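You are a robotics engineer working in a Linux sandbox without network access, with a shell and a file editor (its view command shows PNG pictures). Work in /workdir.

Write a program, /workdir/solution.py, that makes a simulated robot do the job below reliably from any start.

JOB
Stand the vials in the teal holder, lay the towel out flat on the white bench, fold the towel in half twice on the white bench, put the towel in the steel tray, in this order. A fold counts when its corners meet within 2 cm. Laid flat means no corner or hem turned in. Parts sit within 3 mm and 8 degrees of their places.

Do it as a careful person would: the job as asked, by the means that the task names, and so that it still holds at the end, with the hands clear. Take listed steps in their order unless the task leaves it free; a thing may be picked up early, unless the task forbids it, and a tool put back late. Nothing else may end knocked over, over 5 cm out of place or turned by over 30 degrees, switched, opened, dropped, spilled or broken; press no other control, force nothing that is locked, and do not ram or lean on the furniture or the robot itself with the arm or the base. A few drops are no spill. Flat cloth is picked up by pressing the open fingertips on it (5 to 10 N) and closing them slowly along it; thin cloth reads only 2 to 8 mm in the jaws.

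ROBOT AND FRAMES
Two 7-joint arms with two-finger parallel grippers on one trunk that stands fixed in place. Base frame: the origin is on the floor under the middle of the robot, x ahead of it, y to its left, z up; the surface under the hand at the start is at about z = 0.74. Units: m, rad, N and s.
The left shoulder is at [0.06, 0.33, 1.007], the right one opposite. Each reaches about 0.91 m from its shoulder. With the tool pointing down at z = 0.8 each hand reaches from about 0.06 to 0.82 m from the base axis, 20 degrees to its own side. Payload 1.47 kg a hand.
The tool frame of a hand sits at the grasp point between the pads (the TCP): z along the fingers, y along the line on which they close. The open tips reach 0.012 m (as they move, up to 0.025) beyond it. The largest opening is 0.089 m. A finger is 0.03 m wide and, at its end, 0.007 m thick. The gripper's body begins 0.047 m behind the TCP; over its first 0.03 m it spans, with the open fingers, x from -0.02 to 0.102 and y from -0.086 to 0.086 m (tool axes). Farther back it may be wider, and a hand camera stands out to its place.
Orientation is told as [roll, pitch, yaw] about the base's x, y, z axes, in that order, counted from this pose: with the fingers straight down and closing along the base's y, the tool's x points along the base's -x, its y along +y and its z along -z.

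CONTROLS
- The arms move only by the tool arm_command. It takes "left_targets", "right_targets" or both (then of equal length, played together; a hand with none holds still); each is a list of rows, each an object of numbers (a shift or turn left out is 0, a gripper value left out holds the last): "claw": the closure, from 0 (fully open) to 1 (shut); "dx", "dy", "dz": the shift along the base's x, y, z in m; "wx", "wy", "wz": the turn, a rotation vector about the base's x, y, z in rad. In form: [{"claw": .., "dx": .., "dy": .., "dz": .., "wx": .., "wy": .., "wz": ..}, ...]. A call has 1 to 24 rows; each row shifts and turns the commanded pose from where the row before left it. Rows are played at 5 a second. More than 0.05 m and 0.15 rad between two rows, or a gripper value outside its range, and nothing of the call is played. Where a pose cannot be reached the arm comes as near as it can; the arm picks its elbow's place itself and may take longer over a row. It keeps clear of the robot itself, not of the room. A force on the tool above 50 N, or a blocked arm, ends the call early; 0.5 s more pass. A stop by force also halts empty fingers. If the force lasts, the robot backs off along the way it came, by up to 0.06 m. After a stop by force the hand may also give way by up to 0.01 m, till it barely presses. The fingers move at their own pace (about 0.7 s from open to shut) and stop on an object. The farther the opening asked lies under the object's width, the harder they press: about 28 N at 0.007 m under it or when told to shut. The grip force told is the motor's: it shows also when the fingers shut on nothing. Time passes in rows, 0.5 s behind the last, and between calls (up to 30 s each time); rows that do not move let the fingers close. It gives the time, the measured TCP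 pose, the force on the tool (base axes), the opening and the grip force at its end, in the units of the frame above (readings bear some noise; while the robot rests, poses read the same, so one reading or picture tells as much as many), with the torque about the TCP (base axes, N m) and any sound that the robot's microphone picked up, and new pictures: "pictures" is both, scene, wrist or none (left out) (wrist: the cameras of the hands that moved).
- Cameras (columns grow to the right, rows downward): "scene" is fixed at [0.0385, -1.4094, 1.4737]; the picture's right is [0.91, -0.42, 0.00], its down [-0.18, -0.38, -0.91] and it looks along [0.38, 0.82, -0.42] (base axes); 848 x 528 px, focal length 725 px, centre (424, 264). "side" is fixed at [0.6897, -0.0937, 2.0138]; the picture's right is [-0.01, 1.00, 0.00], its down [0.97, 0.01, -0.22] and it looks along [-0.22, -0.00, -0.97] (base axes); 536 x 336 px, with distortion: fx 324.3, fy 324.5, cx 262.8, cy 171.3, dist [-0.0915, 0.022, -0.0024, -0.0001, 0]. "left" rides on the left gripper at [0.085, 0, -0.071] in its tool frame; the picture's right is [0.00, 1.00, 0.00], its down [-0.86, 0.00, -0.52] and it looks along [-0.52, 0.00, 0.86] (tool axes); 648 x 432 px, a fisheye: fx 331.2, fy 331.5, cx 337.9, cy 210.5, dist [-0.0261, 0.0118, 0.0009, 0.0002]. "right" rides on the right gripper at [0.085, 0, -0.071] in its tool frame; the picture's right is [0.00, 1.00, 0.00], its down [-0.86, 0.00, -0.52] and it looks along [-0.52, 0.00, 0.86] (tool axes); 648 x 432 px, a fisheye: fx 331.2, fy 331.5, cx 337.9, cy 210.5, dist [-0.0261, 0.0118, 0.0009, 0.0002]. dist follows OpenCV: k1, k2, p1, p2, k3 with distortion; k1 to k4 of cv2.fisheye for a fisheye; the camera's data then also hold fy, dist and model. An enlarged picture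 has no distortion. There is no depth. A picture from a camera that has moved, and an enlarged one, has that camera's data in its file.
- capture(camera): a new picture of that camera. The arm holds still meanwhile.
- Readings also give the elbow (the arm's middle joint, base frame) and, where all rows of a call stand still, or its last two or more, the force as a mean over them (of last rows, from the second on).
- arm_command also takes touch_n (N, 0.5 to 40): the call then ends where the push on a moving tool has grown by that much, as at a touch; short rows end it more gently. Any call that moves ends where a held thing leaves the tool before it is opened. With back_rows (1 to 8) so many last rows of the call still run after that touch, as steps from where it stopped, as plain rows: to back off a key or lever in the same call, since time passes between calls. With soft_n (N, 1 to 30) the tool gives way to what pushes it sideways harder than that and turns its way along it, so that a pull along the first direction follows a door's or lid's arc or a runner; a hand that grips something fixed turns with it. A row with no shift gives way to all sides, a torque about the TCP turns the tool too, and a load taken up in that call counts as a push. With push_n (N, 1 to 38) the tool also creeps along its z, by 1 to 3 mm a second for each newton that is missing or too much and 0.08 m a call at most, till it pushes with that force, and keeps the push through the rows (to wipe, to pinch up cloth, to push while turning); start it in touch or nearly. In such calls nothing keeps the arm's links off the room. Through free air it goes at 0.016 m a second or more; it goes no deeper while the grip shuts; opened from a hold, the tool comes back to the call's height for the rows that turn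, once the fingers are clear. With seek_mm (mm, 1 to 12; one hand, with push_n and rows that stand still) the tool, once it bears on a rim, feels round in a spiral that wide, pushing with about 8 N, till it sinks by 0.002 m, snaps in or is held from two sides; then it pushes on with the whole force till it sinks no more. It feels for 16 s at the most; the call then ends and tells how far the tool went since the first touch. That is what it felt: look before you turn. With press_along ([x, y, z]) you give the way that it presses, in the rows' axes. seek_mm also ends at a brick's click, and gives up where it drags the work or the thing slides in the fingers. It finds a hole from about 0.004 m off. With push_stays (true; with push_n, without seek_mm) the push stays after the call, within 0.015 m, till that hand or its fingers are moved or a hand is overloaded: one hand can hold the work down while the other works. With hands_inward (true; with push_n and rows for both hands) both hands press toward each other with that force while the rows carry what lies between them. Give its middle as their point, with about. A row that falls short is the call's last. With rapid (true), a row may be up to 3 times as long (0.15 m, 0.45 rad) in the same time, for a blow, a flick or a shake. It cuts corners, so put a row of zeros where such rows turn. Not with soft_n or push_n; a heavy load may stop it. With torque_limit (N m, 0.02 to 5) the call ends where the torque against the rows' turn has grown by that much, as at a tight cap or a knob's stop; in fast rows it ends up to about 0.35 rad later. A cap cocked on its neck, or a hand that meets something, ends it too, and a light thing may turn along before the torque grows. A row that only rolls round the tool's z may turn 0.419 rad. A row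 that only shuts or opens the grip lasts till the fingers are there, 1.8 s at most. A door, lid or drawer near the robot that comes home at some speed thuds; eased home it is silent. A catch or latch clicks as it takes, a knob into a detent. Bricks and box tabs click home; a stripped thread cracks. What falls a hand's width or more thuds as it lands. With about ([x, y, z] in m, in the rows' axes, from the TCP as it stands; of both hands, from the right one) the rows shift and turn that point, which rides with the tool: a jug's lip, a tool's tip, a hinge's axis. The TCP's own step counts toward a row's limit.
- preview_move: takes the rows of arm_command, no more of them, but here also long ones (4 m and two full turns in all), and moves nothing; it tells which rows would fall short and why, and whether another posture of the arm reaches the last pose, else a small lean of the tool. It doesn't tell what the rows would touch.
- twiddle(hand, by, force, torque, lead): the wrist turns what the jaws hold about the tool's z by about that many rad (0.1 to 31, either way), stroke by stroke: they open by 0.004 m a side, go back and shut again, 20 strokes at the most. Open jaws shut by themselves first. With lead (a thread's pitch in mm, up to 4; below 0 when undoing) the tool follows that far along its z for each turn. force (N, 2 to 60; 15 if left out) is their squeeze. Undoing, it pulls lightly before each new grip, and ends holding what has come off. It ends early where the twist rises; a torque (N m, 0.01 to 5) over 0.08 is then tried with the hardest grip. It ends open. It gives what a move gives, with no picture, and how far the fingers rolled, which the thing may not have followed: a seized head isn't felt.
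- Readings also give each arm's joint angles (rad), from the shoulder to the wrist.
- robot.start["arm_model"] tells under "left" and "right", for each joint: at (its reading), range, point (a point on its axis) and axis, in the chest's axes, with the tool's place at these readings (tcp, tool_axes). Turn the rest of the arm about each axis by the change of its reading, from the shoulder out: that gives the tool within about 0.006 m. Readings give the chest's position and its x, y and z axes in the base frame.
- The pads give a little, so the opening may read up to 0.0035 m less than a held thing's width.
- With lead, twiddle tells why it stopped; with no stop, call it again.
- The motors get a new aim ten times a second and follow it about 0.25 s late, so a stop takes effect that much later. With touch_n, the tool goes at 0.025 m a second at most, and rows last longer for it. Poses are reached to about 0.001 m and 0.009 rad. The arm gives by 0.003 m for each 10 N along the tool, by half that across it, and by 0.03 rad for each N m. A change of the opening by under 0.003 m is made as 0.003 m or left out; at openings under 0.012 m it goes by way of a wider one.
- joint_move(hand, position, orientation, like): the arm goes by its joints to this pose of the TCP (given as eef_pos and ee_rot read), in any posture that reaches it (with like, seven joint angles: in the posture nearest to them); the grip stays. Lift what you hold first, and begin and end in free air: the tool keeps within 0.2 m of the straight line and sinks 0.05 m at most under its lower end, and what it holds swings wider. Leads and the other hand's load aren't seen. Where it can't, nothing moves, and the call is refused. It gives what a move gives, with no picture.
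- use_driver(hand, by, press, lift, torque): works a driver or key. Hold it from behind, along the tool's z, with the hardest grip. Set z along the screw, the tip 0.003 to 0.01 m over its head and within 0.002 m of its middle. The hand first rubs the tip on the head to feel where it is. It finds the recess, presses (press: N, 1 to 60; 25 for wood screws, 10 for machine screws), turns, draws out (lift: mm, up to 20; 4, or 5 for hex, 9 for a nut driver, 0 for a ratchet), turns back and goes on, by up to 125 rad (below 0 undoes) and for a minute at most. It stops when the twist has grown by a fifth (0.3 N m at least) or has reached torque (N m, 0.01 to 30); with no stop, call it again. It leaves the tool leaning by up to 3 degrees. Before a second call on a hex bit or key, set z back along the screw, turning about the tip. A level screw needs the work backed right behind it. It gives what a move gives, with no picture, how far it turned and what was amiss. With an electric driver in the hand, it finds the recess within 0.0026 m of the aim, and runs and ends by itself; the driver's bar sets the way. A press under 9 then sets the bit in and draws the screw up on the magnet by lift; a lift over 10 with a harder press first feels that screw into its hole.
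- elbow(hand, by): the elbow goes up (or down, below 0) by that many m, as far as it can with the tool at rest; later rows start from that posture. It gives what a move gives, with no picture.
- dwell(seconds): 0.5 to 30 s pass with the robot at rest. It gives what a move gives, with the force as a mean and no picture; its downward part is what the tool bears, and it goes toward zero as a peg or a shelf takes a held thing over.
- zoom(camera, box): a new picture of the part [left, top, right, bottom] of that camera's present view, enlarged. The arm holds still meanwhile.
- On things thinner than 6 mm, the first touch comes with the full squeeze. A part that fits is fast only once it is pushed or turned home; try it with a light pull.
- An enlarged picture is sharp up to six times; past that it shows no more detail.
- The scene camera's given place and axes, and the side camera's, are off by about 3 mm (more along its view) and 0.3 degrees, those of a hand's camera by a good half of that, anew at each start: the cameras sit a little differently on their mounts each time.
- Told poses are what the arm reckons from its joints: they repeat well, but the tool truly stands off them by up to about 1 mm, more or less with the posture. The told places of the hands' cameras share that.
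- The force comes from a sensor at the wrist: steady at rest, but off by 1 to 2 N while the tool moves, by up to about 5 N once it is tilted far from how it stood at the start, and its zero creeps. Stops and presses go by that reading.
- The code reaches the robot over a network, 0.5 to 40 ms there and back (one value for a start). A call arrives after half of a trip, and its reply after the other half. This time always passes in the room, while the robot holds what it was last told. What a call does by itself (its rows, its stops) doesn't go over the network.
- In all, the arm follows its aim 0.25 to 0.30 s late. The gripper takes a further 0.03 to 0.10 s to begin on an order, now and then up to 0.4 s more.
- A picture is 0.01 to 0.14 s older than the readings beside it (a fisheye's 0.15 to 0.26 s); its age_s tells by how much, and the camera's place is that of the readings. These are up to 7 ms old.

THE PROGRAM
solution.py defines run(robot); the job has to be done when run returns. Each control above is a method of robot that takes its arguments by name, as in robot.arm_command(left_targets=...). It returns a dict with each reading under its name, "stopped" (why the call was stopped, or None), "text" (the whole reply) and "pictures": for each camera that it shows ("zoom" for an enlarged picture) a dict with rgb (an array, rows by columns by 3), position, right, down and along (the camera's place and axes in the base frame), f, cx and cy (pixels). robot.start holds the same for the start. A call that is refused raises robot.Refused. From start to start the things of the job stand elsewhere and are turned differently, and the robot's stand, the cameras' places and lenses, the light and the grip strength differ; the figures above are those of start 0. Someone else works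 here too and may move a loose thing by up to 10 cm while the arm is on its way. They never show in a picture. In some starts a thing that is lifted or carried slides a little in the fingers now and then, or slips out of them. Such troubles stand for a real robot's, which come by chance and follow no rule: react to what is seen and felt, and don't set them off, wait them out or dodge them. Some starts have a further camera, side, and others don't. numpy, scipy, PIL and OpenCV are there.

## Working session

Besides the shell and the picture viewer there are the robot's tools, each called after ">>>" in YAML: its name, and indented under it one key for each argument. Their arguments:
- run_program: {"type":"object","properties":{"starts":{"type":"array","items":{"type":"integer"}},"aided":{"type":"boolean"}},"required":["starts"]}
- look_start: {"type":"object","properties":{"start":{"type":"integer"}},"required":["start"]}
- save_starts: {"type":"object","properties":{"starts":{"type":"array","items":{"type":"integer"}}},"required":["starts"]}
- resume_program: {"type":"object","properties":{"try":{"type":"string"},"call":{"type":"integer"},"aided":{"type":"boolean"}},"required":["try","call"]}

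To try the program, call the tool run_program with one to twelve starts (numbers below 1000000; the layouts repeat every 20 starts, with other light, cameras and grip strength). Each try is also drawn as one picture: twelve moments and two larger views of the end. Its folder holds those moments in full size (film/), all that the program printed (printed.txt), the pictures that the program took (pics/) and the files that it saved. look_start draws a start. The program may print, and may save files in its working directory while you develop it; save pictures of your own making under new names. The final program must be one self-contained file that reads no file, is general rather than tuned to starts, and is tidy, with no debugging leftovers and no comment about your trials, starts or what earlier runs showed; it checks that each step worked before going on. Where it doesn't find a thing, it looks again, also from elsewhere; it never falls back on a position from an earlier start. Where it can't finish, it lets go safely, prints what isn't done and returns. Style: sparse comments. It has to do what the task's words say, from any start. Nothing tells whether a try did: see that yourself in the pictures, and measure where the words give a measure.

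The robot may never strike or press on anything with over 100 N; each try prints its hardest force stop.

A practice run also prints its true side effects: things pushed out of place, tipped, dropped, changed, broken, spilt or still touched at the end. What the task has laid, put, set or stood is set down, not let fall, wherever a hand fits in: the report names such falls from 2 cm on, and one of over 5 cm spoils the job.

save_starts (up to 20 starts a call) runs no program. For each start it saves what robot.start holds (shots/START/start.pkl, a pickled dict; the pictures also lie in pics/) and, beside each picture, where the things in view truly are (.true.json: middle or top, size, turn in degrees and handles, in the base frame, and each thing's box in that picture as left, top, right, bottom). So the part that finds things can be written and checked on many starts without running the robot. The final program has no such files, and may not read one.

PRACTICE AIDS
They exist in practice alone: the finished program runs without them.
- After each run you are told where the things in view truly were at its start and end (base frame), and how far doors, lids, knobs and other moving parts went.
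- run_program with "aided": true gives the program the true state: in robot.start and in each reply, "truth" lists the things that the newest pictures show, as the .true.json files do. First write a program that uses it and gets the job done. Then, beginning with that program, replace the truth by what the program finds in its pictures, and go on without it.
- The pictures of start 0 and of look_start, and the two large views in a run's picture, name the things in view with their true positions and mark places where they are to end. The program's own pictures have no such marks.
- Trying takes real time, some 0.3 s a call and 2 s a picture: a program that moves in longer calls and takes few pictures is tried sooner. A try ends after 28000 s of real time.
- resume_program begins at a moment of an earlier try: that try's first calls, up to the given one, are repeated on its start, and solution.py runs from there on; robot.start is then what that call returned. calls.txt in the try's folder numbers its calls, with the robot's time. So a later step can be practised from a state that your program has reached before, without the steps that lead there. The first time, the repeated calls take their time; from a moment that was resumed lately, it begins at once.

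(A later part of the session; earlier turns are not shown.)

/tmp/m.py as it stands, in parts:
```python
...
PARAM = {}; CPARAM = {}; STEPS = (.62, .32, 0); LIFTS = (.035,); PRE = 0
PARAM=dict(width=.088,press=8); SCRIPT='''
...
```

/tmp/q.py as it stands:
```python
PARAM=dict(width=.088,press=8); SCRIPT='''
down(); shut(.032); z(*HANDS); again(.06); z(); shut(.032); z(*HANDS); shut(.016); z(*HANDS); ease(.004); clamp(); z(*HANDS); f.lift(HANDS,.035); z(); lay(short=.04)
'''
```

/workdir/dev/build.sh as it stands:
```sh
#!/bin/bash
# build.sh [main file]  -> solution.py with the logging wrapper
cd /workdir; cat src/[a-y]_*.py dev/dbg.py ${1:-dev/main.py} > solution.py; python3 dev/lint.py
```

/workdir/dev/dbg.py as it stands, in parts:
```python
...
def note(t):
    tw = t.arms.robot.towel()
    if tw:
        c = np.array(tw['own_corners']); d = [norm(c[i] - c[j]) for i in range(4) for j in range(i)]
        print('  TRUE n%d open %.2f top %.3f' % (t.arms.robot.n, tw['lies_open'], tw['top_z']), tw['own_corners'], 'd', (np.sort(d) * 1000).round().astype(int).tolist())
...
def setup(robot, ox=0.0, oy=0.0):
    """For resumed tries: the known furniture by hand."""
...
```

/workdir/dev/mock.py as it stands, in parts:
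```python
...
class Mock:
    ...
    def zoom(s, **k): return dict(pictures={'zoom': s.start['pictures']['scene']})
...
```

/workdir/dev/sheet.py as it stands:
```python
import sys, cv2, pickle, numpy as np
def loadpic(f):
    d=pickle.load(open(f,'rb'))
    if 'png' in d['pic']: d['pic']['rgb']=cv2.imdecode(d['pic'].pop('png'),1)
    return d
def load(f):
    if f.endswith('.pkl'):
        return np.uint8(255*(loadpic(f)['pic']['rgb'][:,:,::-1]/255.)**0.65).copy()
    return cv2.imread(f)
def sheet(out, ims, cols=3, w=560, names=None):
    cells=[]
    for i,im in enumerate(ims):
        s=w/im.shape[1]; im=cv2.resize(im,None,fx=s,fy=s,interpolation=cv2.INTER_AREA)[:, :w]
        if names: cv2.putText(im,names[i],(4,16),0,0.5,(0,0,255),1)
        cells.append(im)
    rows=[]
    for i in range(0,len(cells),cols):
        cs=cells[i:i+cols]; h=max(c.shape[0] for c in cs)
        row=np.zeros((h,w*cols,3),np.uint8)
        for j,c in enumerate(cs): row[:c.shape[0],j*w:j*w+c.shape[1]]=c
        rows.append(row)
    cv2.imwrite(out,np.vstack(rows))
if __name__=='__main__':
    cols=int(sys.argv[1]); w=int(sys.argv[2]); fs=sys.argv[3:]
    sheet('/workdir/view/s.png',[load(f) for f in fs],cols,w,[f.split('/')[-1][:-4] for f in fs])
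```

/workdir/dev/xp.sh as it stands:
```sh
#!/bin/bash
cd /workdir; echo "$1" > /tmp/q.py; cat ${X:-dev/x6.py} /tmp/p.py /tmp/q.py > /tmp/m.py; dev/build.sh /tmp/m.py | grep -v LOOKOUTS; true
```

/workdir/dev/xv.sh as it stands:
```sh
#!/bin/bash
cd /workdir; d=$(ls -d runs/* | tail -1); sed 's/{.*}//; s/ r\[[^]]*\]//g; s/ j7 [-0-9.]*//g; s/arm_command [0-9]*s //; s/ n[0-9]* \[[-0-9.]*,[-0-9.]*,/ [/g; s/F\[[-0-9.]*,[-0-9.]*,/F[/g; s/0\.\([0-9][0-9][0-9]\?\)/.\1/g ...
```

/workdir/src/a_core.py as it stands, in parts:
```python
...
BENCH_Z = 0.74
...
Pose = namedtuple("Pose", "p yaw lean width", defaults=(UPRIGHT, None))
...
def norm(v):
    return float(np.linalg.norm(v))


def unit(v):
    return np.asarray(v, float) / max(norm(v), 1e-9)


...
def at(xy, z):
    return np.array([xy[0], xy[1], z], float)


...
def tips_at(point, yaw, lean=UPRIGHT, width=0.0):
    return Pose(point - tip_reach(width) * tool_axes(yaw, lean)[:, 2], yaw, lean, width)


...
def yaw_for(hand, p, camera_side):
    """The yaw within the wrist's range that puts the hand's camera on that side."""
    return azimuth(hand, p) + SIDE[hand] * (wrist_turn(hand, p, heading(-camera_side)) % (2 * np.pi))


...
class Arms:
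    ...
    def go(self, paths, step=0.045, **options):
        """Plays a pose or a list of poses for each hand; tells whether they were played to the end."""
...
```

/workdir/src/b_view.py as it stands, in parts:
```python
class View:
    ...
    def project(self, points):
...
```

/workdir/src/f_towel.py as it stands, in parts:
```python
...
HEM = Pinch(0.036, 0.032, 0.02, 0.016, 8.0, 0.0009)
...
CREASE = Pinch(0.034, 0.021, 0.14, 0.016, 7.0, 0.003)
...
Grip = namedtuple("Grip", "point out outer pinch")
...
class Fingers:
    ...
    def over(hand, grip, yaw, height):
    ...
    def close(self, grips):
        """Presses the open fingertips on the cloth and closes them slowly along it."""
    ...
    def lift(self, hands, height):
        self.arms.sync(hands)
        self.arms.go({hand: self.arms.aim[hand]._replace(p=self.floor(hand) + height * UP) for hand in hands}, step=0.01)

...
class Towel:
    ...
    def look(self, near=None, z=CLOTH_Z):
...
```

```bash
cd /workdir && cat src/b_view.py src/c_find.py src/e_job.py
```

```text
class View:
    """A picture with its camera model and its pixels sorted by colour."""

    def __init__(self, picture):
        self.origin = np.array(picture["position"], float)
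        self.axes = np.array([picture[k] for k in ("right", "down", "along")], float)
        self.focal = np.array([picture["f"], picture.get("fy", picture["f"])], float)
        self.centre = np.array([picture["cx"], picture["cy"]], float)
        self.model = picture.get("model")
        self.dist = np.array(picture.get("dist", np.zeros(5)), float)

        rgb = cv2.GaussianBlur(np.asarray(picture["rgb"], np.float32), (0, 0), 0.7)
        pixels = rgb[::4, ::4].reshape(-1, 3)
        grey = pixels[(pixels.min(1) > 0.72 * pixels.max(1)) & (pixels.min(1) > 60)]
        white = np.median(grey[grey.sum(1) >= np.median(grey.sum(1))], 0) if len(grey) > 50 else 190.0
        rgb /= white
        r, g, b = np.log(rgb + 0.06).transpose(2, 0, 1)
        hue = np.degrees(np.arctan2(b - g, g - r))
        chroma = np.hypot(b - g, g - r)
        self.level = rgb.mean(2)
        self.green = (chroma > 0.15) & (hue > -42) & (hue < -3) & (rgb[..., 1] > 0.05)
        self.teal = (chroma > 0.2) & (hue > 1) & (hue < 30)
        self.purple = (chroma > 0.27) & (hue > 95) & (hue < 135)
        self.grey = chroma < 0.15
        black = cv2.medianBlur(np.uint8(self.grey & (self.level < 0.3)), 5) > 0
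        self.clear = ~grown(shrunk(black, 4), 8)
        self.clear[int(0.92 * len(rgb)):] = False

    def project(self, points):
        c = (np.asarray(points, float) - self.origin) @ self.axes.T
        xy = c[..., :2] / np.maximum(c[..., 2:], 1e-4)
        r2 = (xy ** 2).sum(-1, keepdims=True)
        k = self.dist
        if self.model == "fisheye":
            r = np.sqrt(r2) + 1e-9
            t = np.arctan(r)
            xy = xy * t * np.polyval([k[3], k[2], k[1], k[0], 1.0], t * t) / r
        elif self.model:
            r2 = np.minimum(r2, 2.0)
            shear = 2 * (xy @ [k[3], k[2]])[..., None]
            xy = xy * (np.polyval([k[4], k[1], k[0], 1.0], r2) + shear) + r2 * [k[3], k[2]]
        return xy * self.focal + self.centre

    def rays(self, pixels):
        xy = ((np.asarray(pixels, float) - self.centre) / self.focal).reshape(-1, 1, 2)
        if self.model == "fisheye":
            xy = cv2.fisheye.undistortPoints(xy, np.eye(3), self.dist)
        elif self.model:
            xy = cv2.undistortPoints(xy, np.eye(3), self.dist)
        rays = np.c_[xy[:, 0], np.ones(len(xy))] @ self.axes
        rays /= np.linalg.norm(rays, axis=1, keepdims=True)
        return rays.reshape(np.shape(pixels)[:-1] + (3,))

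    def on_plane(self, pixels, z):
        rays = self.rays(pixels)
        return self.origin[:2] + rays[..., :2] * (z - self.origin[2]) / np.minimum(rays[..., 2:], -1e-3)

    def sample(self, image, xy, z, outside=0.0):
        """An image's values at a grid of level points."""
        points = np.concatenate([xy, np.full(xy.shape[:-1] + (1,), z)], -1)
        pixels = np.clip(self.project(points), -9, 9999).astype(np.float32)
        return cv2.remap(image.astype(np.float32), pixels, None, cv2.INTER_LINEAR, borderValue=outside)

    def outlines(self, mask, z):
        """The outlines of a mask's patches, cast on a level plane, the largest first."""
        contours = cv2.findContours(mask.astype(np.uint8), cv2.RETR_EXTERNAL, cv2.CHAIN_APPROX_NONE)[0]
        cast = [self.on_plane(c[:, 0], z) for c in contours if len(c) > 5]
        return sorted((o for o in cast if in_work_area(o.mean(0))), key=area, reverse=True)


def grown(mask, cells):
    return cv2.dilate(np.uint8(mask), np.ones((2 * cells + 1,) * 2, np.uint8)) > 0


def shrunk(mask, cells):
    return ~grown(~mask, cells)


def in_work_area(xy):
    return 0.12 < xy[0] < 0.95 and abs(xy[1]) < 0.75


def area(outline):
    return cv2.contourArea(np.float32(outline))


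def grid(centre, axis, half, cell):
    """Level points round a centre; the first index runs along the axis, the second across it."""
    u, v = (np.arange(-round(h / cell), round(h / cell) + 1) * cell for h in half)
    return centre + u[:, None, None] * axis + v[None, :, None] * across(axis)


def box_round(points):
    centre, size, angle = cv2.minAreaRect(np.float32(points))
    axis, half = along(np.radians(angle)), np.array(size) / 2
    return Box(np.array(centre), axis, half) if half[0] > half[1] else Box(np.array(centre), across(axis), half[::-1])


def nearest(points, target, within=np.inf):
    best = min(points, key=lambda p: norm(p - target), default=None)
    return best if best is not None and norm(best - target) < within else None


def steepest(views, xy):
    return min(views, key=lambda view: norm(view.origin[:2] - xy) / (view.origin[2] - BENCH_Z))


def find_caps(view):
    """The axes of upright vials. A cap's far edge belongs to its top, its near edge to its side."""
    caps = []
    for outline in view.outlines(view.purple, CAP_TOP_Z):
        away = unit(outline.mean(0) - view.origin[:2])
        u, v = outline @ away, outline @ across(away)
        radius = np.ptp(v) / 2
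        if 0.6 * CAP_RADIUS < radius < 1.5 * CAP_RADIUS and np.ptp(u) > 1.5 * radius:
            caps.append((u.max() - radius) * away + (v.min() + radius) * across(away))
    return caps


def find_holder(view):
    for outline in view.outlines(view.teal, HOLDER_TOP_Z):
        cells = grid(box_round(outline).centre, along(0.0), (0.1, 0.1), 0.001)
        solid = np.minimum(view.sample(view.teal, cells, HOLDER_TOP_Z), view.sample(view.teal, cells, BENCH_Z + 0.008)) > 0.5
        if solid.sum() > 2000:
            box = box_round(cells[solid])
            if (abs(box.half - HOLDER_HALF) < 0.009).all():
                return box._replace(half=HOLDER_HALF)
    return None


def find_holes(view, near, half=0.09, cell=0.0005):
    """The holder's empty holes: rings that are darker inside than outside all the way round."""
    cells = grid(near, along(0.0), (half, half), cell)
    shade = np.log(view.sample(view.level, cells, HOLDER_TOP_Z) + 0.03)
    teal = view.sample(view.teal, cells, HOLDER_TOP_Z)
    offsets = grid(np.zeros(2), along(0.0), (0.012, 0.012), cell)
    radius = np.linalg.norm(offsets, axis=2)

    def ring(image, inner, outer):
        kernel = np.float32((radius >= inner) & (radius < outer))
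        return cv2.filter2D(image, -1, kernel / kernel.sum())

    shade = np.maximum(shade, ring(shade, 0.008, 0.011) - 0.3)
    score = ring(shade, HOLE_RADIUS, HOLE_RADIUS + 0.002) - ring(shade, HOLE_RADIUS - 0.002, HOLE_RADIUS)
    score[(ring(teal, 0.008, 0.011) < 0.85) | (ring(teal, 0.0, HOLE_RADIUS) < 0.3)] = 0
    peaks = (score > 0.1) & (score == cv2.dilate(score, np.ones((41, 41), np.uint8)))
    return list(cells[peaks])


def find_tray(view, holder, known):
    """The tray hangs on one of the holder's long sides: the one where three rims show."""
    def rims(tray):
        contrast = []
        for out in (tray.axis, across(tray.axis), -across(tray.axis)):
            strip = grid(tray.centre + TRAY_HALF * out, out, (0.02, 0.09), 0.001)
            contrast.append(np.median(np.ptp(view.sample(view.level, strip, TRAY_RIM_Z - 0.01), axis=0)))
        floor = grid(tray.centre, tray.axis, (0.09, 0.09), 0.01)
        return np.minimum(contrast, 0.2).sum() * view.sample(view.grey, floor, TRAY_FLOOR_Z).mean()

    sides = across(holder.axis), -across(holder.axis)
    trays = [Box(holder.centre + HOLDER_TO_TRAY * side, side, np.full(2, TRAY_HALF)) for side in sides]
    return max(trays, key=(lambda tray: tray.axis @ known.axis) if known else rims)


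CELL = 0.002
PLAN = grid(np.array([0.56, 0.0]), along(0.0), (0.44, 0.72), CELL)
Corner = namedtuple("Corner", "p out angle")


def on_plan(image, xy):
    index = np.clip(np.rint((xy - PLAN[0, 0]) / CELL).astype(int), 0, np.array(image.shape) - 1)
    return image[index[..., 0], index[..., 1]]


def mosaic(views, masks, z):
    """Masks of several views on one plan of the bench, and which part of the plan was seen."""
    total = weight = 0.0
    for view, mask in zip(views, masks):
        cast = view.sample(np.dstack([mask & view.clear, view.clear]), PLAN, z)
        nearness = (((PLAN - view.origin[:2]) ** 2).sum(2) + 0.05) ** -3
        total, weight = total + nearness * cast[..., 0], weight + nearness * cast[..., 1]
    return total > 0.5 * weight, weight > 0


class Cloth:
    """The towel's outline from above, anticlockwise."""

    def __init__(self, outline, whole):
        self.outline, self.whole = outline, whole
        self.box = box_round(outline)
        self.share = area(outline) / TOWEL ** 2
        self.quad = self.fit_quad()
        self.sides = np.linalg.norm(np.roll(self.quad, -1, 0) - self.quad, axis=1)
        self.missing = np.array([np.linalg.norm(outline - p, axis=1).min() for p in self.quad])

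    def fit_quad(self):
        """The corners in which lines through the four edges meet."""
        corners, lines = self.box.corners(), []
        self.ragged = 0.0
        for a, b in zip(corners, np.roll(corners, -1, 0)):
            u, v = Box(a, unit(b - a), None).local(self.outline).T
            edge = (abs(u / norm(b - a) - 0.5) < 0.38) & (v < 0.5 * self.box.half.min())
            slope, offset = np.polyfit(u[edge], v[edge], 1) if edge.sum() > 9 else (0.0, 0.0)
            self.ragged = max(self.ragged, np.max(abs(v - slope * u - offset)[edge], initial=0.0))
            normal = across(unit(b - a)) - np.clip(slope, -0.4, 0.4) * unit(b - a)
            lines.append(np.r_[normal, normal @ a + offset])
        pairs = np.stack([np.roll(lines, 1, 0), lines], 1)
        return np.linalg.solve(pairs[..., :2], pairs[..., 2:])[..., 0]

    def misfit(self, length, width):
        """How far the outline is from a rectangle of that size."""
        sides = min(abs(self.sides - size * 2).max() for size in ([length, width], [width, length]))
        return max(sides, self.ragged, self.missing.max() - 0.004)

    def edge(self, out):
        """The two ends of the edge that faces that way."""
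        i = np.argmax((self.quad + np.roll(self.quad, -1, 0)) @ out)
        return self.quad[i], self.quad[(i + 1) % 4]

    def corners(self):
        """The outline's sharp outer points."""
        before, after = (np.roll(self.outline, k, 0) - self.outline for k in (13, -13))
        angles = (np.arctan2(before[:, 1], before[:, 0]) - np.arctan2(after[:, 1], after[:, 0])) % (2 * np.pi)
        found = []
        for i in np.argsort(angles):
            if angles[i] > 2.6:
                break
            if all(norm(self.outline[i] - c.p) > 0.035 for c in found):
                body = self.outline[np.linalg.norm(self.outline - self.outline[i], axis=1) < 0.045]
                found.append(Corner(self.outline[i], unit(self.outline[i] - body.mean(0)), angles[i]))
        return found


def find_towel(views, z=CLOTH_Z):
    green, seen = mosaic(views, [view.green for view in views], z)
    green = cv2.medianBlur(np.uint8(shrunk(grown(green, 1), 1)), 3)
    contour = max(cv2.findContours(green, cv2.RETR_EXTERNAL, cv2.CHAIN_APPROX_NONE)[0], key=cv2.contourArea, default=None)
    if contour is None or cv2.contourArea(contour) * CELL ** 2 < 0.06 * TOWEL ** 2:
        return None
    outline = PLAN[contour[:, 0, 1], contour[:, 0, 0]]
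    if cv2.contourArea(np.float32(outline), True) < 0:
        outline = outline[::-1]
    tangents = np.roll(outline, -2, 0) - np.roll(outline, 2, 0)
    outline = outline + tangents[:, ::-1] * [0.15, -0.15]
    return Cloth(outline, on_plan(shrunk(seen, 3), outline).mean() > 0.98)


def find_clutter(views):
    """Where the plan shows anything but bare bench top or towel: things, edges, the seam to the next bench."""
    def marked(view):
        level = np.uint8(np.clip(view.level * 170, 0, 255))
        marks = ~view.grey | (view.level < 0.4) | (level < 0.85 * cv2.medianBlur(level, 15))
        return grown(marks, 1) & ~grown(shrunk(view.green, 2) | ~view.clear, 16)

    clutter, seen = mosaic(views, [marked(view) for view in views], BENCH_Z)
    return clutter | ~seen


def find_edge(view, middle, out, half_length, reach=0.035):
    """How far beyond a point the towel ends along a direction; None if its edge does not show there."""
    strip = grid(middle, out, (reach, half_length), 0.0005)
    green, clear = np.moveaxis(view.sample(np.dstack([view.green, view.clear]), strip, CLOTH_Z), 2, 0)
    balance = np.cumsum((2 * green - 1) * clear, axis=0)
    shows = (balance.max(0) > 10) & (balance.max(0) - balance[-1] > 10)
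    return np.median(balance.argmax(0)[shows] + 1) * 0.0005 - reach if shows.mean() > 0.5 else None


def find_corner(view, corner, out, outer):
    """A square corner seen from close by, where the edges facing out and outer meet."""
    shifts = [find_edge(view, corner - 0.03 * b, a, 0.015) for a, b in ((out, outer), (outer, out))]
    return None if None in shifts else corner + shifts[0] * out + shifts[1] * outer


def find_middle(view, middle, outer):
    """The middle of a full-length edge seen from close by; None if the edge has moved along itself."""
    ends = [find_edge(view, middle - 0.02 * outer + TOWEL / 2 * way, way, 0.012) for way in (across(outer), -across(outer))]
    depth = find_edge(view, middle, outer, 0.03)
    print('middle', ends, depth)
    ends = [end for end in ends if end is not None]
    if depth is None or not ends or not -0.02 < min(ends) <= max(ends) < 0.013:
        return None
    return middle + depth * outer


def find_tip(view, tip, out):
    cells = grid(tip, out, (0.03, 0.02), 0.001)
    points = cells[shrunk(view.sample(view.green, cells, CLOTH_Z + 0.003) > 0.5, 1)]
    if len(points) < 60:
        return None
    depth = (points - tip) @ out
    end = points[depth > depth.max() - 0.015].mean(0)
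    return end + (depth.max() + 0.002 - (end - tip) @ out) * out if depth.max() < 0.025 else None


class Bench:
    """What the hands' cameras have seen of the workplace."""

    LOOKOUTS = ((0.30, 0.22), (0.48, 0.16), (0.42, 0.45))

    def __init__(self, arms):
        self.arms = arms
        self.views = []
        self.holder = self.tray = self.rack = None

    @staticmethod
    def lookout(hand, xy):
        p = at(xy, LOOK_Z)
        yaw = SIDE[hand] * max(0.0, SIDE[hand] * azimuth(hand, p) + 0.3)
        return Pose(p, yaw, -0.15 * along(yaw), 0.016)

    def surveys(self):
        """Yields both hands' views from one lookout after another."""
        for x, y in self.LOOKOUTS:
            self.arms.park({hand: self.lookout(hand, (x, SIDE[hand] * y)) for hand in HANDS})
            self.views = [self.arms.look(hand) for hand in HANDS]
            self.note_holder(self.views)
            yield self.views

    def stand_aside(self, hand):
        self.arms.park({hand: self.lookout(hand, (0.38, SIDE[hand] * 0.62))})

    def note_holder(self, views):
        found = {view: find_holder(view) for view in views}
        views = [view for view in views if found[view]]
        if views:
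            view = steepest(views, found[views[0]].centre)
            self.holder, self.tray = found[view], find_tray(view, found[view], self.tray)
        return bool(views)


class Vials:
    """Takes the vials to the holder one by one."""

    OPEN = 0.036

    def __init__(self, arms, bench):
        self.arms, self.bench = arms, bench
        self.total = 0

    def run(self):
        for _ in range(7):
            loose, holes, housed = self.take_stock()
            print('stock', loose, holes, housed)
            if not loose:
                if housed < max(self.total, 1):
                    raise Failed("a vial is nowhere to be seen")
                return
            if not holes:
                raise Failed("the holder has no free hole")
            loose.sort(key=lambda cap: norm(cap - self.bench.holder.centre))
            holes.sort(key=lambda hole: -norm(hole - loose[0]))
            hand = min(HANDS, key=lambda h: max(norm(p - shoulder(h)[:2]) for p in loose + holes))
            self.bench.stand_aside(OTHER[hand])
            for i, (cap, hole) in enumerate(zip(loose, holes)):
                foot_z = self.clear_height(cap, hole, loose[i + 1:] + self.housed)
                if not (self.pick(hand, cap, foot_z) and self.place(hand, hole, foot_z)):
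                    break
        raise Failed("the vials would not all go into the holder")

    def take_stock(self):
        """The vials outside the holder, its free holes, and how many vials stand in it."""
        bench = self.bench
        for views in bench.surveys():
            if bench.holder is None:
                continue
            seen = sorted(((norm(cap - view.origin[:2]), cap) for view in views for cap in find_caps(view)), key=lambda s: s[0])
            caps = []
            for _, cap in seen:
                if nearest(caps, cap, 0.03) is None:
                    caps.append(cap)
            loose = [cap for cap in caps if bench.holder.gap(cap) > -0.005]
            holes = find_holes(steepest(views, bench.holder.centre), bench.holder.centre)
            if bench.rack is None and loose:
                axis = box_round(loose).axis if len(loose) > 1 else along(np.pi / 2)
                bench.rack = Box(np.mean(loose, 0), axis, RACK_HALF)
            self.total = max(self.total, len(caps))
            if bool(loose) == bool(holes):
                break
        if bench.holder is None:
            raise Failed("the teal holder is nowhere to be seen")
        self.housed = [cap for cap in caps if bench.holder.gap(cap) <= -0.005]
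        return loose, holes, len(caps) - len(loose)

    def clear_height(self, start, end, caps):
        """How high the vial's foot has to travel to pass over what is on the way."""
        way = Box((start + end) / 2, unit(end - start), np.array([norm(end - start) / 2, 0.03]))
        cells = grid(*way, 0.005)
        towel = any(view.sample(view.green, cells, TRAY_RIM_Z).mean() > 0.003 for view in self.bench.views)
        return CAP_TOP_Z + 0.03 if towel or any(way.gap(cap) < 0 for cap in caps) else TRAY_RIM_Z + 0.012

    def pick(self, hand, cap, foot_z):
        arms = self.arms
        side = self.bench.rack.axis * np.sign(self.bench.rack.axis @ (cap - shoulder(hand)[:2]))
        yaw = yaw_for(hand, cap, side)
        for lean in np.arange(0.0, 0.6, 0.05)[:, None] * side:
            hover = tips_at(at(cap, CAP_TOP_Z + 0.05), yaw, lean, self.OPEN)
            if stretch(hand, hover) < STRETCH_LIMIT:
                break
        arms.go({hand: [hover._replace(p=hover.p - at(0.04 * side, -0.03)), hover, hover]})
        cap = nearest(find_caps(arms.look(hand)), cap, 0.02)
        print('cap', cap, lean)
        if cap is None:
            return False
        heights = (CAP_TOP_Z + 0.015, CAP_TOP_Z - CAP_GRIP)
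        down = [tips_at(at(cap + 0.01 * lean, z), yaw, lean, 2 * CAP_RADIUS)._replace(width=self.OPEN) for z in heights]
        arms.sync([hand])
        arms.go({hand: down}, step=0.02)
        arms.go({hand: arms.shifted(hand, width=0.0)})
        self.foot = arms.axes(hand).T @ (at(cap, CAP_TOP_Z - VIAL_LENGTH) - arms.position(hand)) * [1, 0, 1]
        self.home = cap
        if self.holding(hand):
            arms.go({hand: arms.shifted(hand, (foot_z - CAP_TOP_Z + VIAL_LENGTH) * UP)}, step=0.012)
        if not self.holding(hand):
            arms.go({hand: arms.shifted(hand, width=self.OPEN)})
            return False
        return True

    def holding(self, hand):
        return 0.008 < self.arms.width(hand) < 0.018

    def place(self, hand, hole, foot_z):
        arms, holder = self.arms, self.bench.holder
        held = arms.aim[hand]
        yaw = min((yaw_for(hand, hole, s * holder.axis) for s in (1, -1)), key=lambda y: abs(y - held.yaw))
        lean = norm(held.lean) * along(heading(held.lean) + yaw - held.yaw)

        def foot_at(xy, z):
            return Pose(at(xy, z) - tool_axes(yaw, lean) @ self.foot, yaw, lean)

        past = 0.02
        for _ in range(4):
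            hover = foot_at(hole + past * along(yaw), foot_z)
            arms.rise(hover.p[2], [hand])
            arms.go({hand: [hover, hover]}, step=0.035)
            if not self.holding(hand):
                return False
            found = nearest(find_holes(arms.look(hand), hole, 0.13), hole)
            print('hole', found)
            if found is not None and past > 0 and norm(found - hole) < 0.015:
                return self.insert(hand, foot_at(found, CAP_TOP_Z - VIAL_LENGTH))
            hole, past = (hole, -0.08) if found is None else (found, 0.02)
            foot_z = CAP_TOP_Z + 0.015
        raise Failed('moved')

    def insert(self, hand, seat):
        arms = self.arms

        def above(height):
            return seat._replace(p=seat.p + height * UP)

        arms.sync([hand])
        arms.go({hand: [above(arms.aim[hand].p[2] - seat.p[2]), above(0.03), above(0.03)]}, step=0.02)
        arms.sync([hand])
        for _ in range(3):
            arms.go({hand: [above(min(0.027, arms.aim[hand].p[2] - seat.p[2])), above(0.001)]}, step=0.003, touch_n=5.0)
            print('short', arms.position(hand) - seat.p)
            if arms.position(hand)[2] - seat.p[2] < 0.008:
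                break
        else:
            arms.go({hand: [arms.aim[hand]] * 2}, push_n=6.0, seek_mm=5.0, press_along=[0, 0, -1])
        arms.go({hand: [arms.shifted(hand, width=self.OPEN), arms.shifted(hand, 0.06 * UP)]}, step=0.02)
        return True
```

View /workdir/runs/049_start320/film.png

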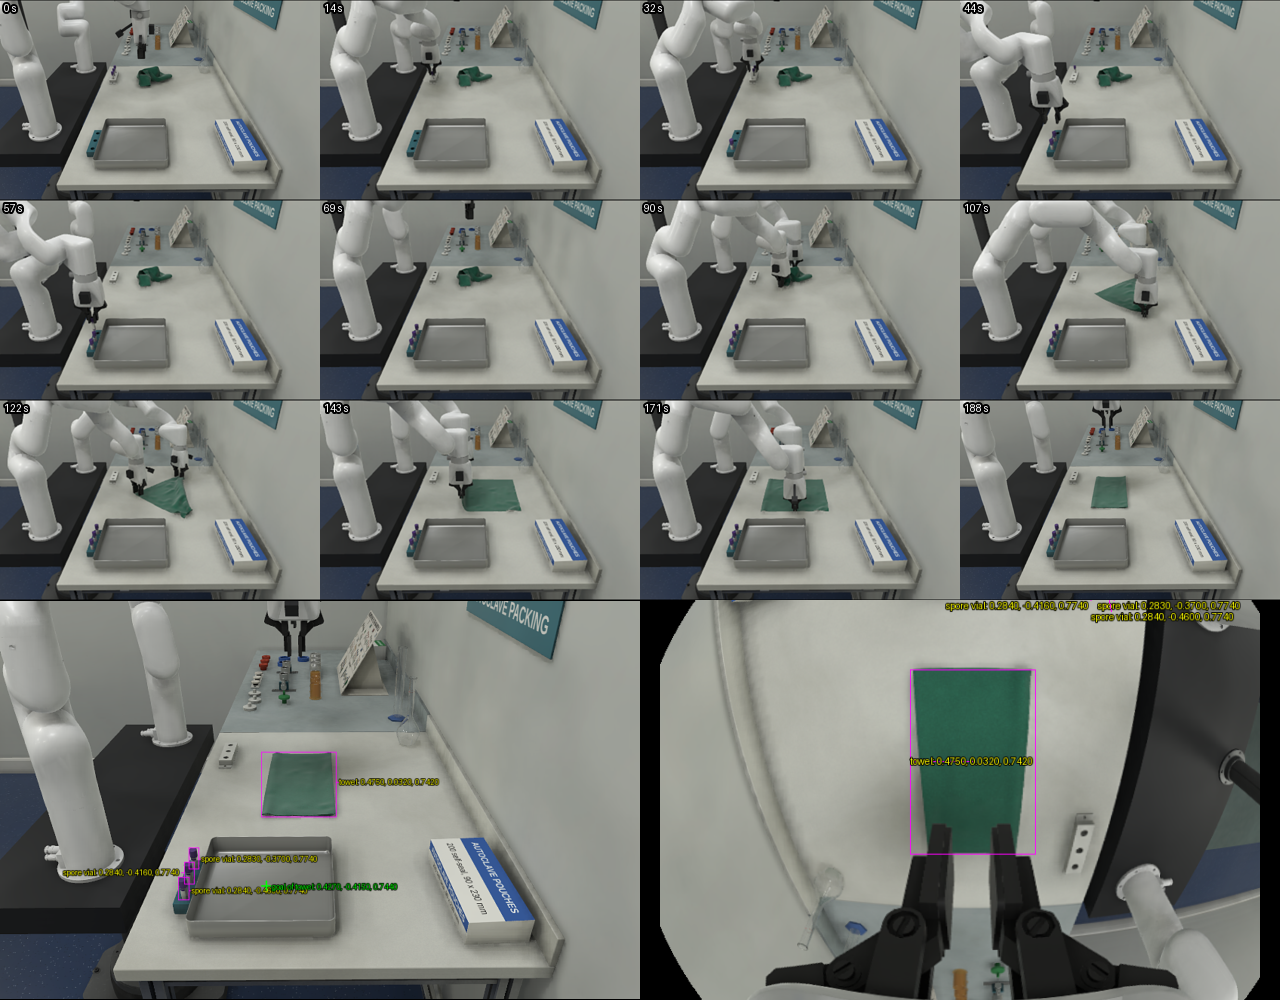

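```bash
cd /workdir && tail -5 runs/049_start320/calls.txt | cut -c1-200; tail -12 runs/049_start320/log.txt | cut -c1-330; cat dev/ik.py; cat dev/x6.py; cat /tmp/p.py
```

```text
104 183.8 s arm_command
105 186.1 s arm_command
106 188.4 s arm_command
107 188.4 s capture
108 188.4 s capture
  # widths [0.0029, 0.0029]
13 arm_command 13s t=175.9 L n14 [0.4784,0.1975,0.9567] r[0.0,-0.0,-1.57] F[0.2,0.0,0.2] w0.0029 g5 j7 1.81 R n14 [0.4784,-0.1361,0.9561] r[0.0,0.0,1.58] F[0.1,0.6,-0.2] w0.0029 g5 j7 2.00 
14 arm_command 3s t=176.7 L n1 [0.4786,0.1974,0.9562] r[0.0,-0.0,-1.57] F[0.3,-0.1,0.2] w0.0029 g5 j7 1.81 R n1 [0.4786,-0.1362,0.956] r[0.01,0.0,1.58] F[-0.1,0.2,-0.1] w0.0029 g5 j7 2.00 {'touch_n': 2.5}
  # apart 0.3326008405055471 [ 0.3 -0.1  0.2] [-0.1  0.2 -0.1] 0.0029 0.0029
15 arm_command 23s t=182.0 L n24 [0.5155,0.1981,0.8319] r[-0.27,-0.0,-1.57] F[0.5,0.0,0.4] w0.0029 g5 j7 1.99 R n24 [0.5167,-0.1364,0.8323] r[0.27,0.0,1.58] F[0.0,0.4,0.2] w0.0029 g5 j7 1.82 
16 arm_command 9s t=183.8 L n6 [0.563,0.1985,0.7693] r[-0.42,0.0,-1.57] F[-0.1,-0.2,0.3] w0.0029 g4 j7 1.99 R n6 [0.5634,-0.1355,0.7692] r[0.43,0.0,1.58] F[0.4,0.8,-0.3] w0.0029 g5 j7 1.77 
17 arm_command 7s t=186.1 L n6 [0.5634,0.1982,0.8794] r[-0.43,0.0,-1.57] F[0.2,0.4,0.3] w0.0180 g0 j7 1.98 R n6 [0.5633,-0.1369,0.8791] r[0.43,0.0,1.58] F[0.4,0.5,-0.6] w0.0180 g0 j7 1.80 
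18 arm_command 2s t=188.4 L n8 [0.4787,0.1822,1.1392] r[-0.0,-0.0,-1.57] F[0.2,0.0,0.4] w0.0148 g0 j7 1.85 R n8 [0.4785,-0.1204,1.1382] r[0.0,0.01,1.57] F[0.0,0.5,-0.6] w0.0148 g0 j7 2.04 
19 capture 2s {'camera': 'left'} [[0.39,-0.147,0.744],[0.393,-0.146,0.744],[0.392,0.209,0.741],[0.39,0.211,0.742]] open 0.51 top 0.752
20 capture 1s {'camera': 'right'} [[0.39,-0.147,0.744],[0.393,-0.146,0.744],[0.392,0.209,0.741],[0.39,0.211,0.742]] open 0.51 top 0.752
  # cloth share 0.504 whole 1 ragged 0.002 sides [0.358 0.18  0.359 0.181] missing [0.003 0.002 0.003 0.001] quad [[0.389, 0.209], [0.389, -0.149], [0.569, -0.15], [0.57, 0.209]]
  #   TRUE n20 open 0.51 top 0.752 [[0.39, -0.147, 0.744], [0.393, -0.146, 0.744], [0.392, 0.209, 0.741], [0.39, 0.211, 0.742]] d [3, 3, 355, 356, 357, 358]
import pickle, numpy as np, glob
exec(open('/workdir/src/a_core.py').read())
from scipy.optimize import least_squares
S = pickle.load(open('/workdir/shots/0/start.pkl', 'rb')); M = S['arm_model']; CH = np.array(S['chest position'])
for m in M.values():
    if isinstance(m, dict): m['joints'] = [dict(zip(('at', 'range', 'point', 'axis'), v)) for v in zip(m['at'], m['range'], m['point'], m['axis'])]
def fk(h, q):
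    m = M[h]; R = np.eye(3); t = np.zeros(3); pts = []
    for j, a in zip(m['joints'], q):
        p = np.array(j['point']); pts.append(R @ p + t + CH)
        r = Rotation.from_rotvec(np.array(j['axis']) * (a - j['at'])).as_matrix()
        t = t + R @ (p - r @ p); R = R @ r
    T = np.array(m['tool_axes']); T = T.T if TR else T
    return R @ np.array(m['tcp']) + t + CH, R @ T, pts
TR = True
def ik(h, pose, q0=None, free7=True):
    m = M[h]; lo, hi = np.array([j['range'] for j in m['joints']]).T.astype(float)
    if free7: lo[6], hi[6] = -9, 9
    if q0 is None: q0 = np.array([-SIDE[h] * azimuth(h, pose.p), 0, 0, 1.9, 0, 1.2, wrist_turn(h, pose.p, pose.yaw) - np.pi])
    q0 = np.clip(q0, lo + 1e-3, hi - 1e-3); A = tool_axes(pose.yaw, pose.lean)
    def f(q):
        p, R, _ = fk(h, q); return np.r_[(p - pose.p) * 3, Rotation.from_matrix(R @ A.T).as_rotvec(), 0.003 * (q - q0)]
    r = least_squares(f, q0, bounds=(lo, hi)); return r.x, np.linalg.norm(r.fun[:6])
if __name__ == '__main__':
    print([j['range'] for j in M['left']['joints']])
    for x in (0.35, 0.40, 0.45, 0.52):
        for phi in (0, -0.4):
            out = []
            for y in (-0.04, 0.08):
                p = at((x, y), .745); yaw = yaw_for('left', p, across(along(phi))); q = None
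                for l in np.linspace(0, .92, 7): q, e = ik('left', tips_at(p, yaw, l * along(phi)), q)
                out.append((q.round(1).tolist(), round(e, 3)))
            print(x, phi, *out)

def run(robot):
    global PEEK
    r, a, b, t = setup(robot, *OFF); f = t.fingers; PEEK = ('hang', 'lying')
    pinch = DOUBLE_RIDGE._replace(**PARAM)
    if PTS is None:
        t.look(); pts = {h: np.mean(t.cloth.edge(SIDE[h] * LEFTWARD), 0) for h in HANDS}
    else: pts = {h: np.array(PTS[h]) for h in HANDS}
    grips = line_grips({h: pts[h] + SHIFT * AHEAD for h in HANDS}, AHEAD, pinch); yaws = f.choose_yaws(grips, LEFTWARD)
    def z(*hs):
        for h in hs or [OPEN]: a.zoom(h, [338 - 150, 255 - 60, 338 + 150, 255 + 170])
    def press(n):
        for _ in range(5):
            ex = {h: a.force(h)[2] - n for h in HANDS}
            if max(map(abs, ex.values())) < 1.5: break
            a.go({h: a.shifted(h, ex[h] * 0.0005 * UP) for h in HANDS})
    def down():
        a.roll(yaws)
        a.go({h: [f.over(h, g, yaws[h], k) for k in (0.06, 0.03, 0.02, 0.009, 0.004, -0.0007)] for h, g in grips.items()})
        press(pinch.press)
    W = [pinch.width]
    def shut(w, step=0.004):
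        ws = np.linspace(W[0], w, int(np.ceil(abs(W[0] - w) / step)) + 1)[1:]
        a.go({h: [a.shifted(h, (tip_reach(k) - tip_reach(W[0])) * UP, k) for k in ws] for h in HANDS}); W[0] = w
    def ease(k): a.go({h: a.aim[h]._replace(p=f.floor(h) + k * UP) for h in HANDS})
    def again(w):
        a.sync()
        gs = {h: g._replace(pinch=pinch._replace(width=w)) for h, g in grips.items()}
        ease(.006)
        for _ in range(2):
            if a.go({h: [f.over(h, g, yaws[h], k) for k in (0.006, 0.006, 0.006, 0.003, -0.0007)] for h, g in gs.items()}): break
        press(pinch.press); W[0] = w
    def clamp():
        for _ in range(3):
            if a.go({h: a.shifted(h, width=0.0) for h in HANDS}): break
    def lay(lean=0.45, out=0.03, short=0.03):
        spot = t.free_spot(); way = -AHEAD; H = HANGING - short
        hold, top = Hold(a, LEFTWARD), BENCH_Z + H + 0.03
        f.carry([hold.poses(hold.middle + k * (spot - hold.middle), top, k) for k in np.linspace(0, 1, 3)], 0.02)
        f.draw_taut(hold, spot, top, TOWEL / 2 - 2 * pinch.inset)
        knots = ((-0.035, H + 0.012), (-0.028, H), (0.015, H - 0.012), (0.06, H - 0.037), (H - 0.034, 0.055), (H - 0.012, 0.016), (H, 0.009))
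        f.carry([hold.poses(spot + (s - TOWEL / 4) * way, BENCH_Z + k, lean=-lean * way * (1 - k / knots[0][1])) for s, k in knots], 0.015)
        z(); f.let_go(HANDS, out); t.look(spot); peek(t, 'lying')
    exec(SCRIPT, dict(globals(), **locals()))
OFF = (0, 0); SHIFT = 0
PTS = dict(left=[0.5007, 0.0907], right=[0.4997, -0.0866]); OPEN = 'left'
PARAM = {}; CPARAM = {}; STEPS = (.62, .32, 0); LIFTS = (.035,); PRE = 0
```

```bash
cd /workdir
cat > dev/x8.py <<'E'

def scoop_pose(hand, xy, height, way, camera, tilt, width):
    """The lower fingertip's lowest edge at xy, that high."""
    yaw, lean = yaw_for(hand, xy, camera), tilt * way
    upper = at(np.cos(tilt) * way, np.sin(tilt))
    return tips_at(at(xy, BENCH_Z + height) + (width / 2 + 0.007) * upper, yaw, lean, width)

def run(robot):
    global PEEK
    r, a, b, t = setup(robot); f = t.fingers; PEEK = ('lying',)
    K1, C1, K2, C2 = map(np.array, ([.569, -.15], [.389, -.149], [.57, .209], [.389, .209]))
    way, closed = unit(K2 - K1), unit(K1 - C1); H1, H2 = 'left', 'right'
    scene = a.look('scene')
    def z(p=None, R=0.11):
        p = at((K1 + C1) / 2, .78) if p is None else p
        u = scene.project(p); k = R * scene.focal[0] / norm(p - scene.origin)
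        a.zoom('scene', [u[0] - 1.2 * k, u[1] - k, u[0] + 1.2 * k, u[1] + k]); note(t)
    def zh(h): a.zoom(h, [338 - 200, 255 - 200, 338 + 200, 255 + 130])
    grip = Grip(K1, closed, -way, CREASE._replace(**PARAM)); yaw1 = yaw_for(H1, K1, way); P = K1 + .016 * way
    def pinch():
        p = at(C1 - .12 * way, .95)
        a.go({H2: Pose(p, a.aim[H2].yaw)}); a.go({H2: scoop_pose(H2, C1 - .05 * way, .1, way, closed, .8, .04)})
        a.go({H1: [f.over(H1, grip, yaw1, k) for k in (.14, .05, .02, .009, .004, -.0007)]}); zh(H2)
        f.close({H1: grip}); f.lift([H1], .012); zh(H2)
    def up(h, inward, forward, pitch, tilt=0.):
        a.go({H1: tips_at(at(P - inward * closed + forward * way, BENCH_Z + h), yaw1, -pitch * way - tilt * closed)}, step=.01)
    def sc(d, depth, h=.001, tilt=.8, w=.04): return scoop_pose(H2, C1 + d * closed + depth * way, h, way, closed, tilt, w)
    exec(SCRIPT, dict(globals(), **locals()))
E
X=dev/x8.py dev/xp.sh "SCRIPT='''
z(); pinch(); z()
a.go({H2: sc(.08,-.03,.004)})
up(.03,.012,.003,.25); z(); zh(H2)
up(.05,.018,.008,.4); z(); zh(H2)
up(.07,.026,.016,.5); z(); zh(H2)
'''"
```

```text
unused PTS
```

>>> resume_program:
  try: "049_start320"
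  call: 108
  aided: true

```text
start 320: the program ran to its end; ended at 209 s after 25 calls; force stops 0; side effects: none; picture: runs/050_start320/film.png
truly, at the start (base frame, m): spore vial middle [0.261, 0.24, 0.774], turned -90.0 degrees; spore vial middle [0.261, 0.195, 0.774], turned -90.0 degrees; spore vial middle [0.261, 0.15, 0.774], turned -90.0 degrees; towel middle [0.473, 0.19, 0.761], its own corners [[0.473, 0.168, 0.741], [0.423, 0.067, 0.75], [0.546, 0.221, 0.741], [0.496, 0.336, 0.741]], 24% lying open; white bench top [0.543, -0.105, 0.74], turned -90.0 degrees; tray top [0.427, -0.415, 0.744], turned -90.0 degrees; steel tray middle [0.409, -0.415, 0.76], turned -90.0 degrees
truly, at the end (base frame, m): spore vial middle [0.283, -0.37, 0.774], turned -79.0 degrees; spore vial middle [0.284, -0.416, 0.774], turned -90.0 degrees; spore vial middle [0.284, -0.46, 0.774], turned -91.0 degrees; towel middle [0.477, 0.031, 0.742], its own corners [[0.395, -0.149, 0.745], [0.398, -0.148, 0.744], [0.392, 0.208, 0.741], [0.389, 0.209, 0.742]], 51% lying open; white bench top [0.543, -0.105, 0.74], turned -90.0 degrees; tray top [0.427, -0.415, 0.744], turned -90.0 degrees; steel tray middle [0.409, -0.415, 0.76], turned -90.0 degrees; box of autoclave pouches middle [0.814, -0.435, 0.765], turned -87.0 degrees
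```

```bash
cd /workdir && dev/xv.sh "arm_c|L \[|R \[|TRUE|rror"; python3 dev/sheet.py 4 440 $(ls $(ls -d runs/* | tail -1)/p*zoom.pkl)
```

```text
  #   TRUE n2 open .51 top .752 [[.39, -.147, .744], [.393, -.146, .744], [.392, .209, .741], [.39, .211, .742]] d [3, 3, 355, 356, 357, 358]
3 t=190.4 R [.9494] F[-0.2] w.0148 g0 
4 t=194.4 R [.8744] F[-0.5] w.0400 g0 
5 t=198.2 L [.7679] F[2.6] w.0336 g0 
7 t=199.1 L [.7676] F[4.5] w.0339 g0 
8 t=199.8 L [.7675] F[5.5] w.0339 g1 
9 t=200.6 L [.7669] F[5.8] w.0345 g0 
10 t=201.6 L [.7673] F[5.8] w.0215 g2 
11 t=202.5 L [.7667] F[6.1] w.0113 g1 
12 t=203.5 L [.766] F[5.7] w.0000 g21 
13 t=204.6 L [.7733] F[0.4] w.0000 g21 
  #   TRUE n15 open .51 top .750 [[.395, -.149, .745], [.398, -.148, .744], [.392, .208, .741], [.389, .209, .742]] d [3, 3, 356, 357, 357, 358]
16 t=205.9 R [.7782] F[-0.5] w.0400 g0 
17 t=206.8 L [.7747] F[-0.1] w.0000 g22  !! left hand out of reach,approached as far as the arm can: row 1 (row 1: joint 4 at its end (1 is at the sho
  #   TRUE n18 open .51 top .750 [[.395, -.149, .745], [.398, -.148, .744], [.392, .208, .741], [.389, .209, .742]] d [3, 3, 356, 357, 357, 358]
20 t=207.8 L [.7755] F[0.0] w.0000 g22  !! left hand out of reach,approached as far as the arm can: row 1 (row 1: joint 4 at its end (1 is at the shou
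  #   TRUE n21 open .51 top .750 [[.395, -.149, .745], [.398, -.148, .744], [.392, .208, .741], [.389, .209, .742]] d [3, 3, 356, 357, 357, 358]
23 t=208.7 L [.7764] F[0.4] w.0000 g22  !! left hand out of reach,approached as far as the arm can: row 1 (row 1: joint 4 at its end (1 is at the shou
  #   TRUE n24 open .51 top .750 [[.395, -.149, .745], [.398, -.148, .744], [.392, .208, .741], [.389, .209, .742]] d [3, 3, 356, 357, 357, 358]
```

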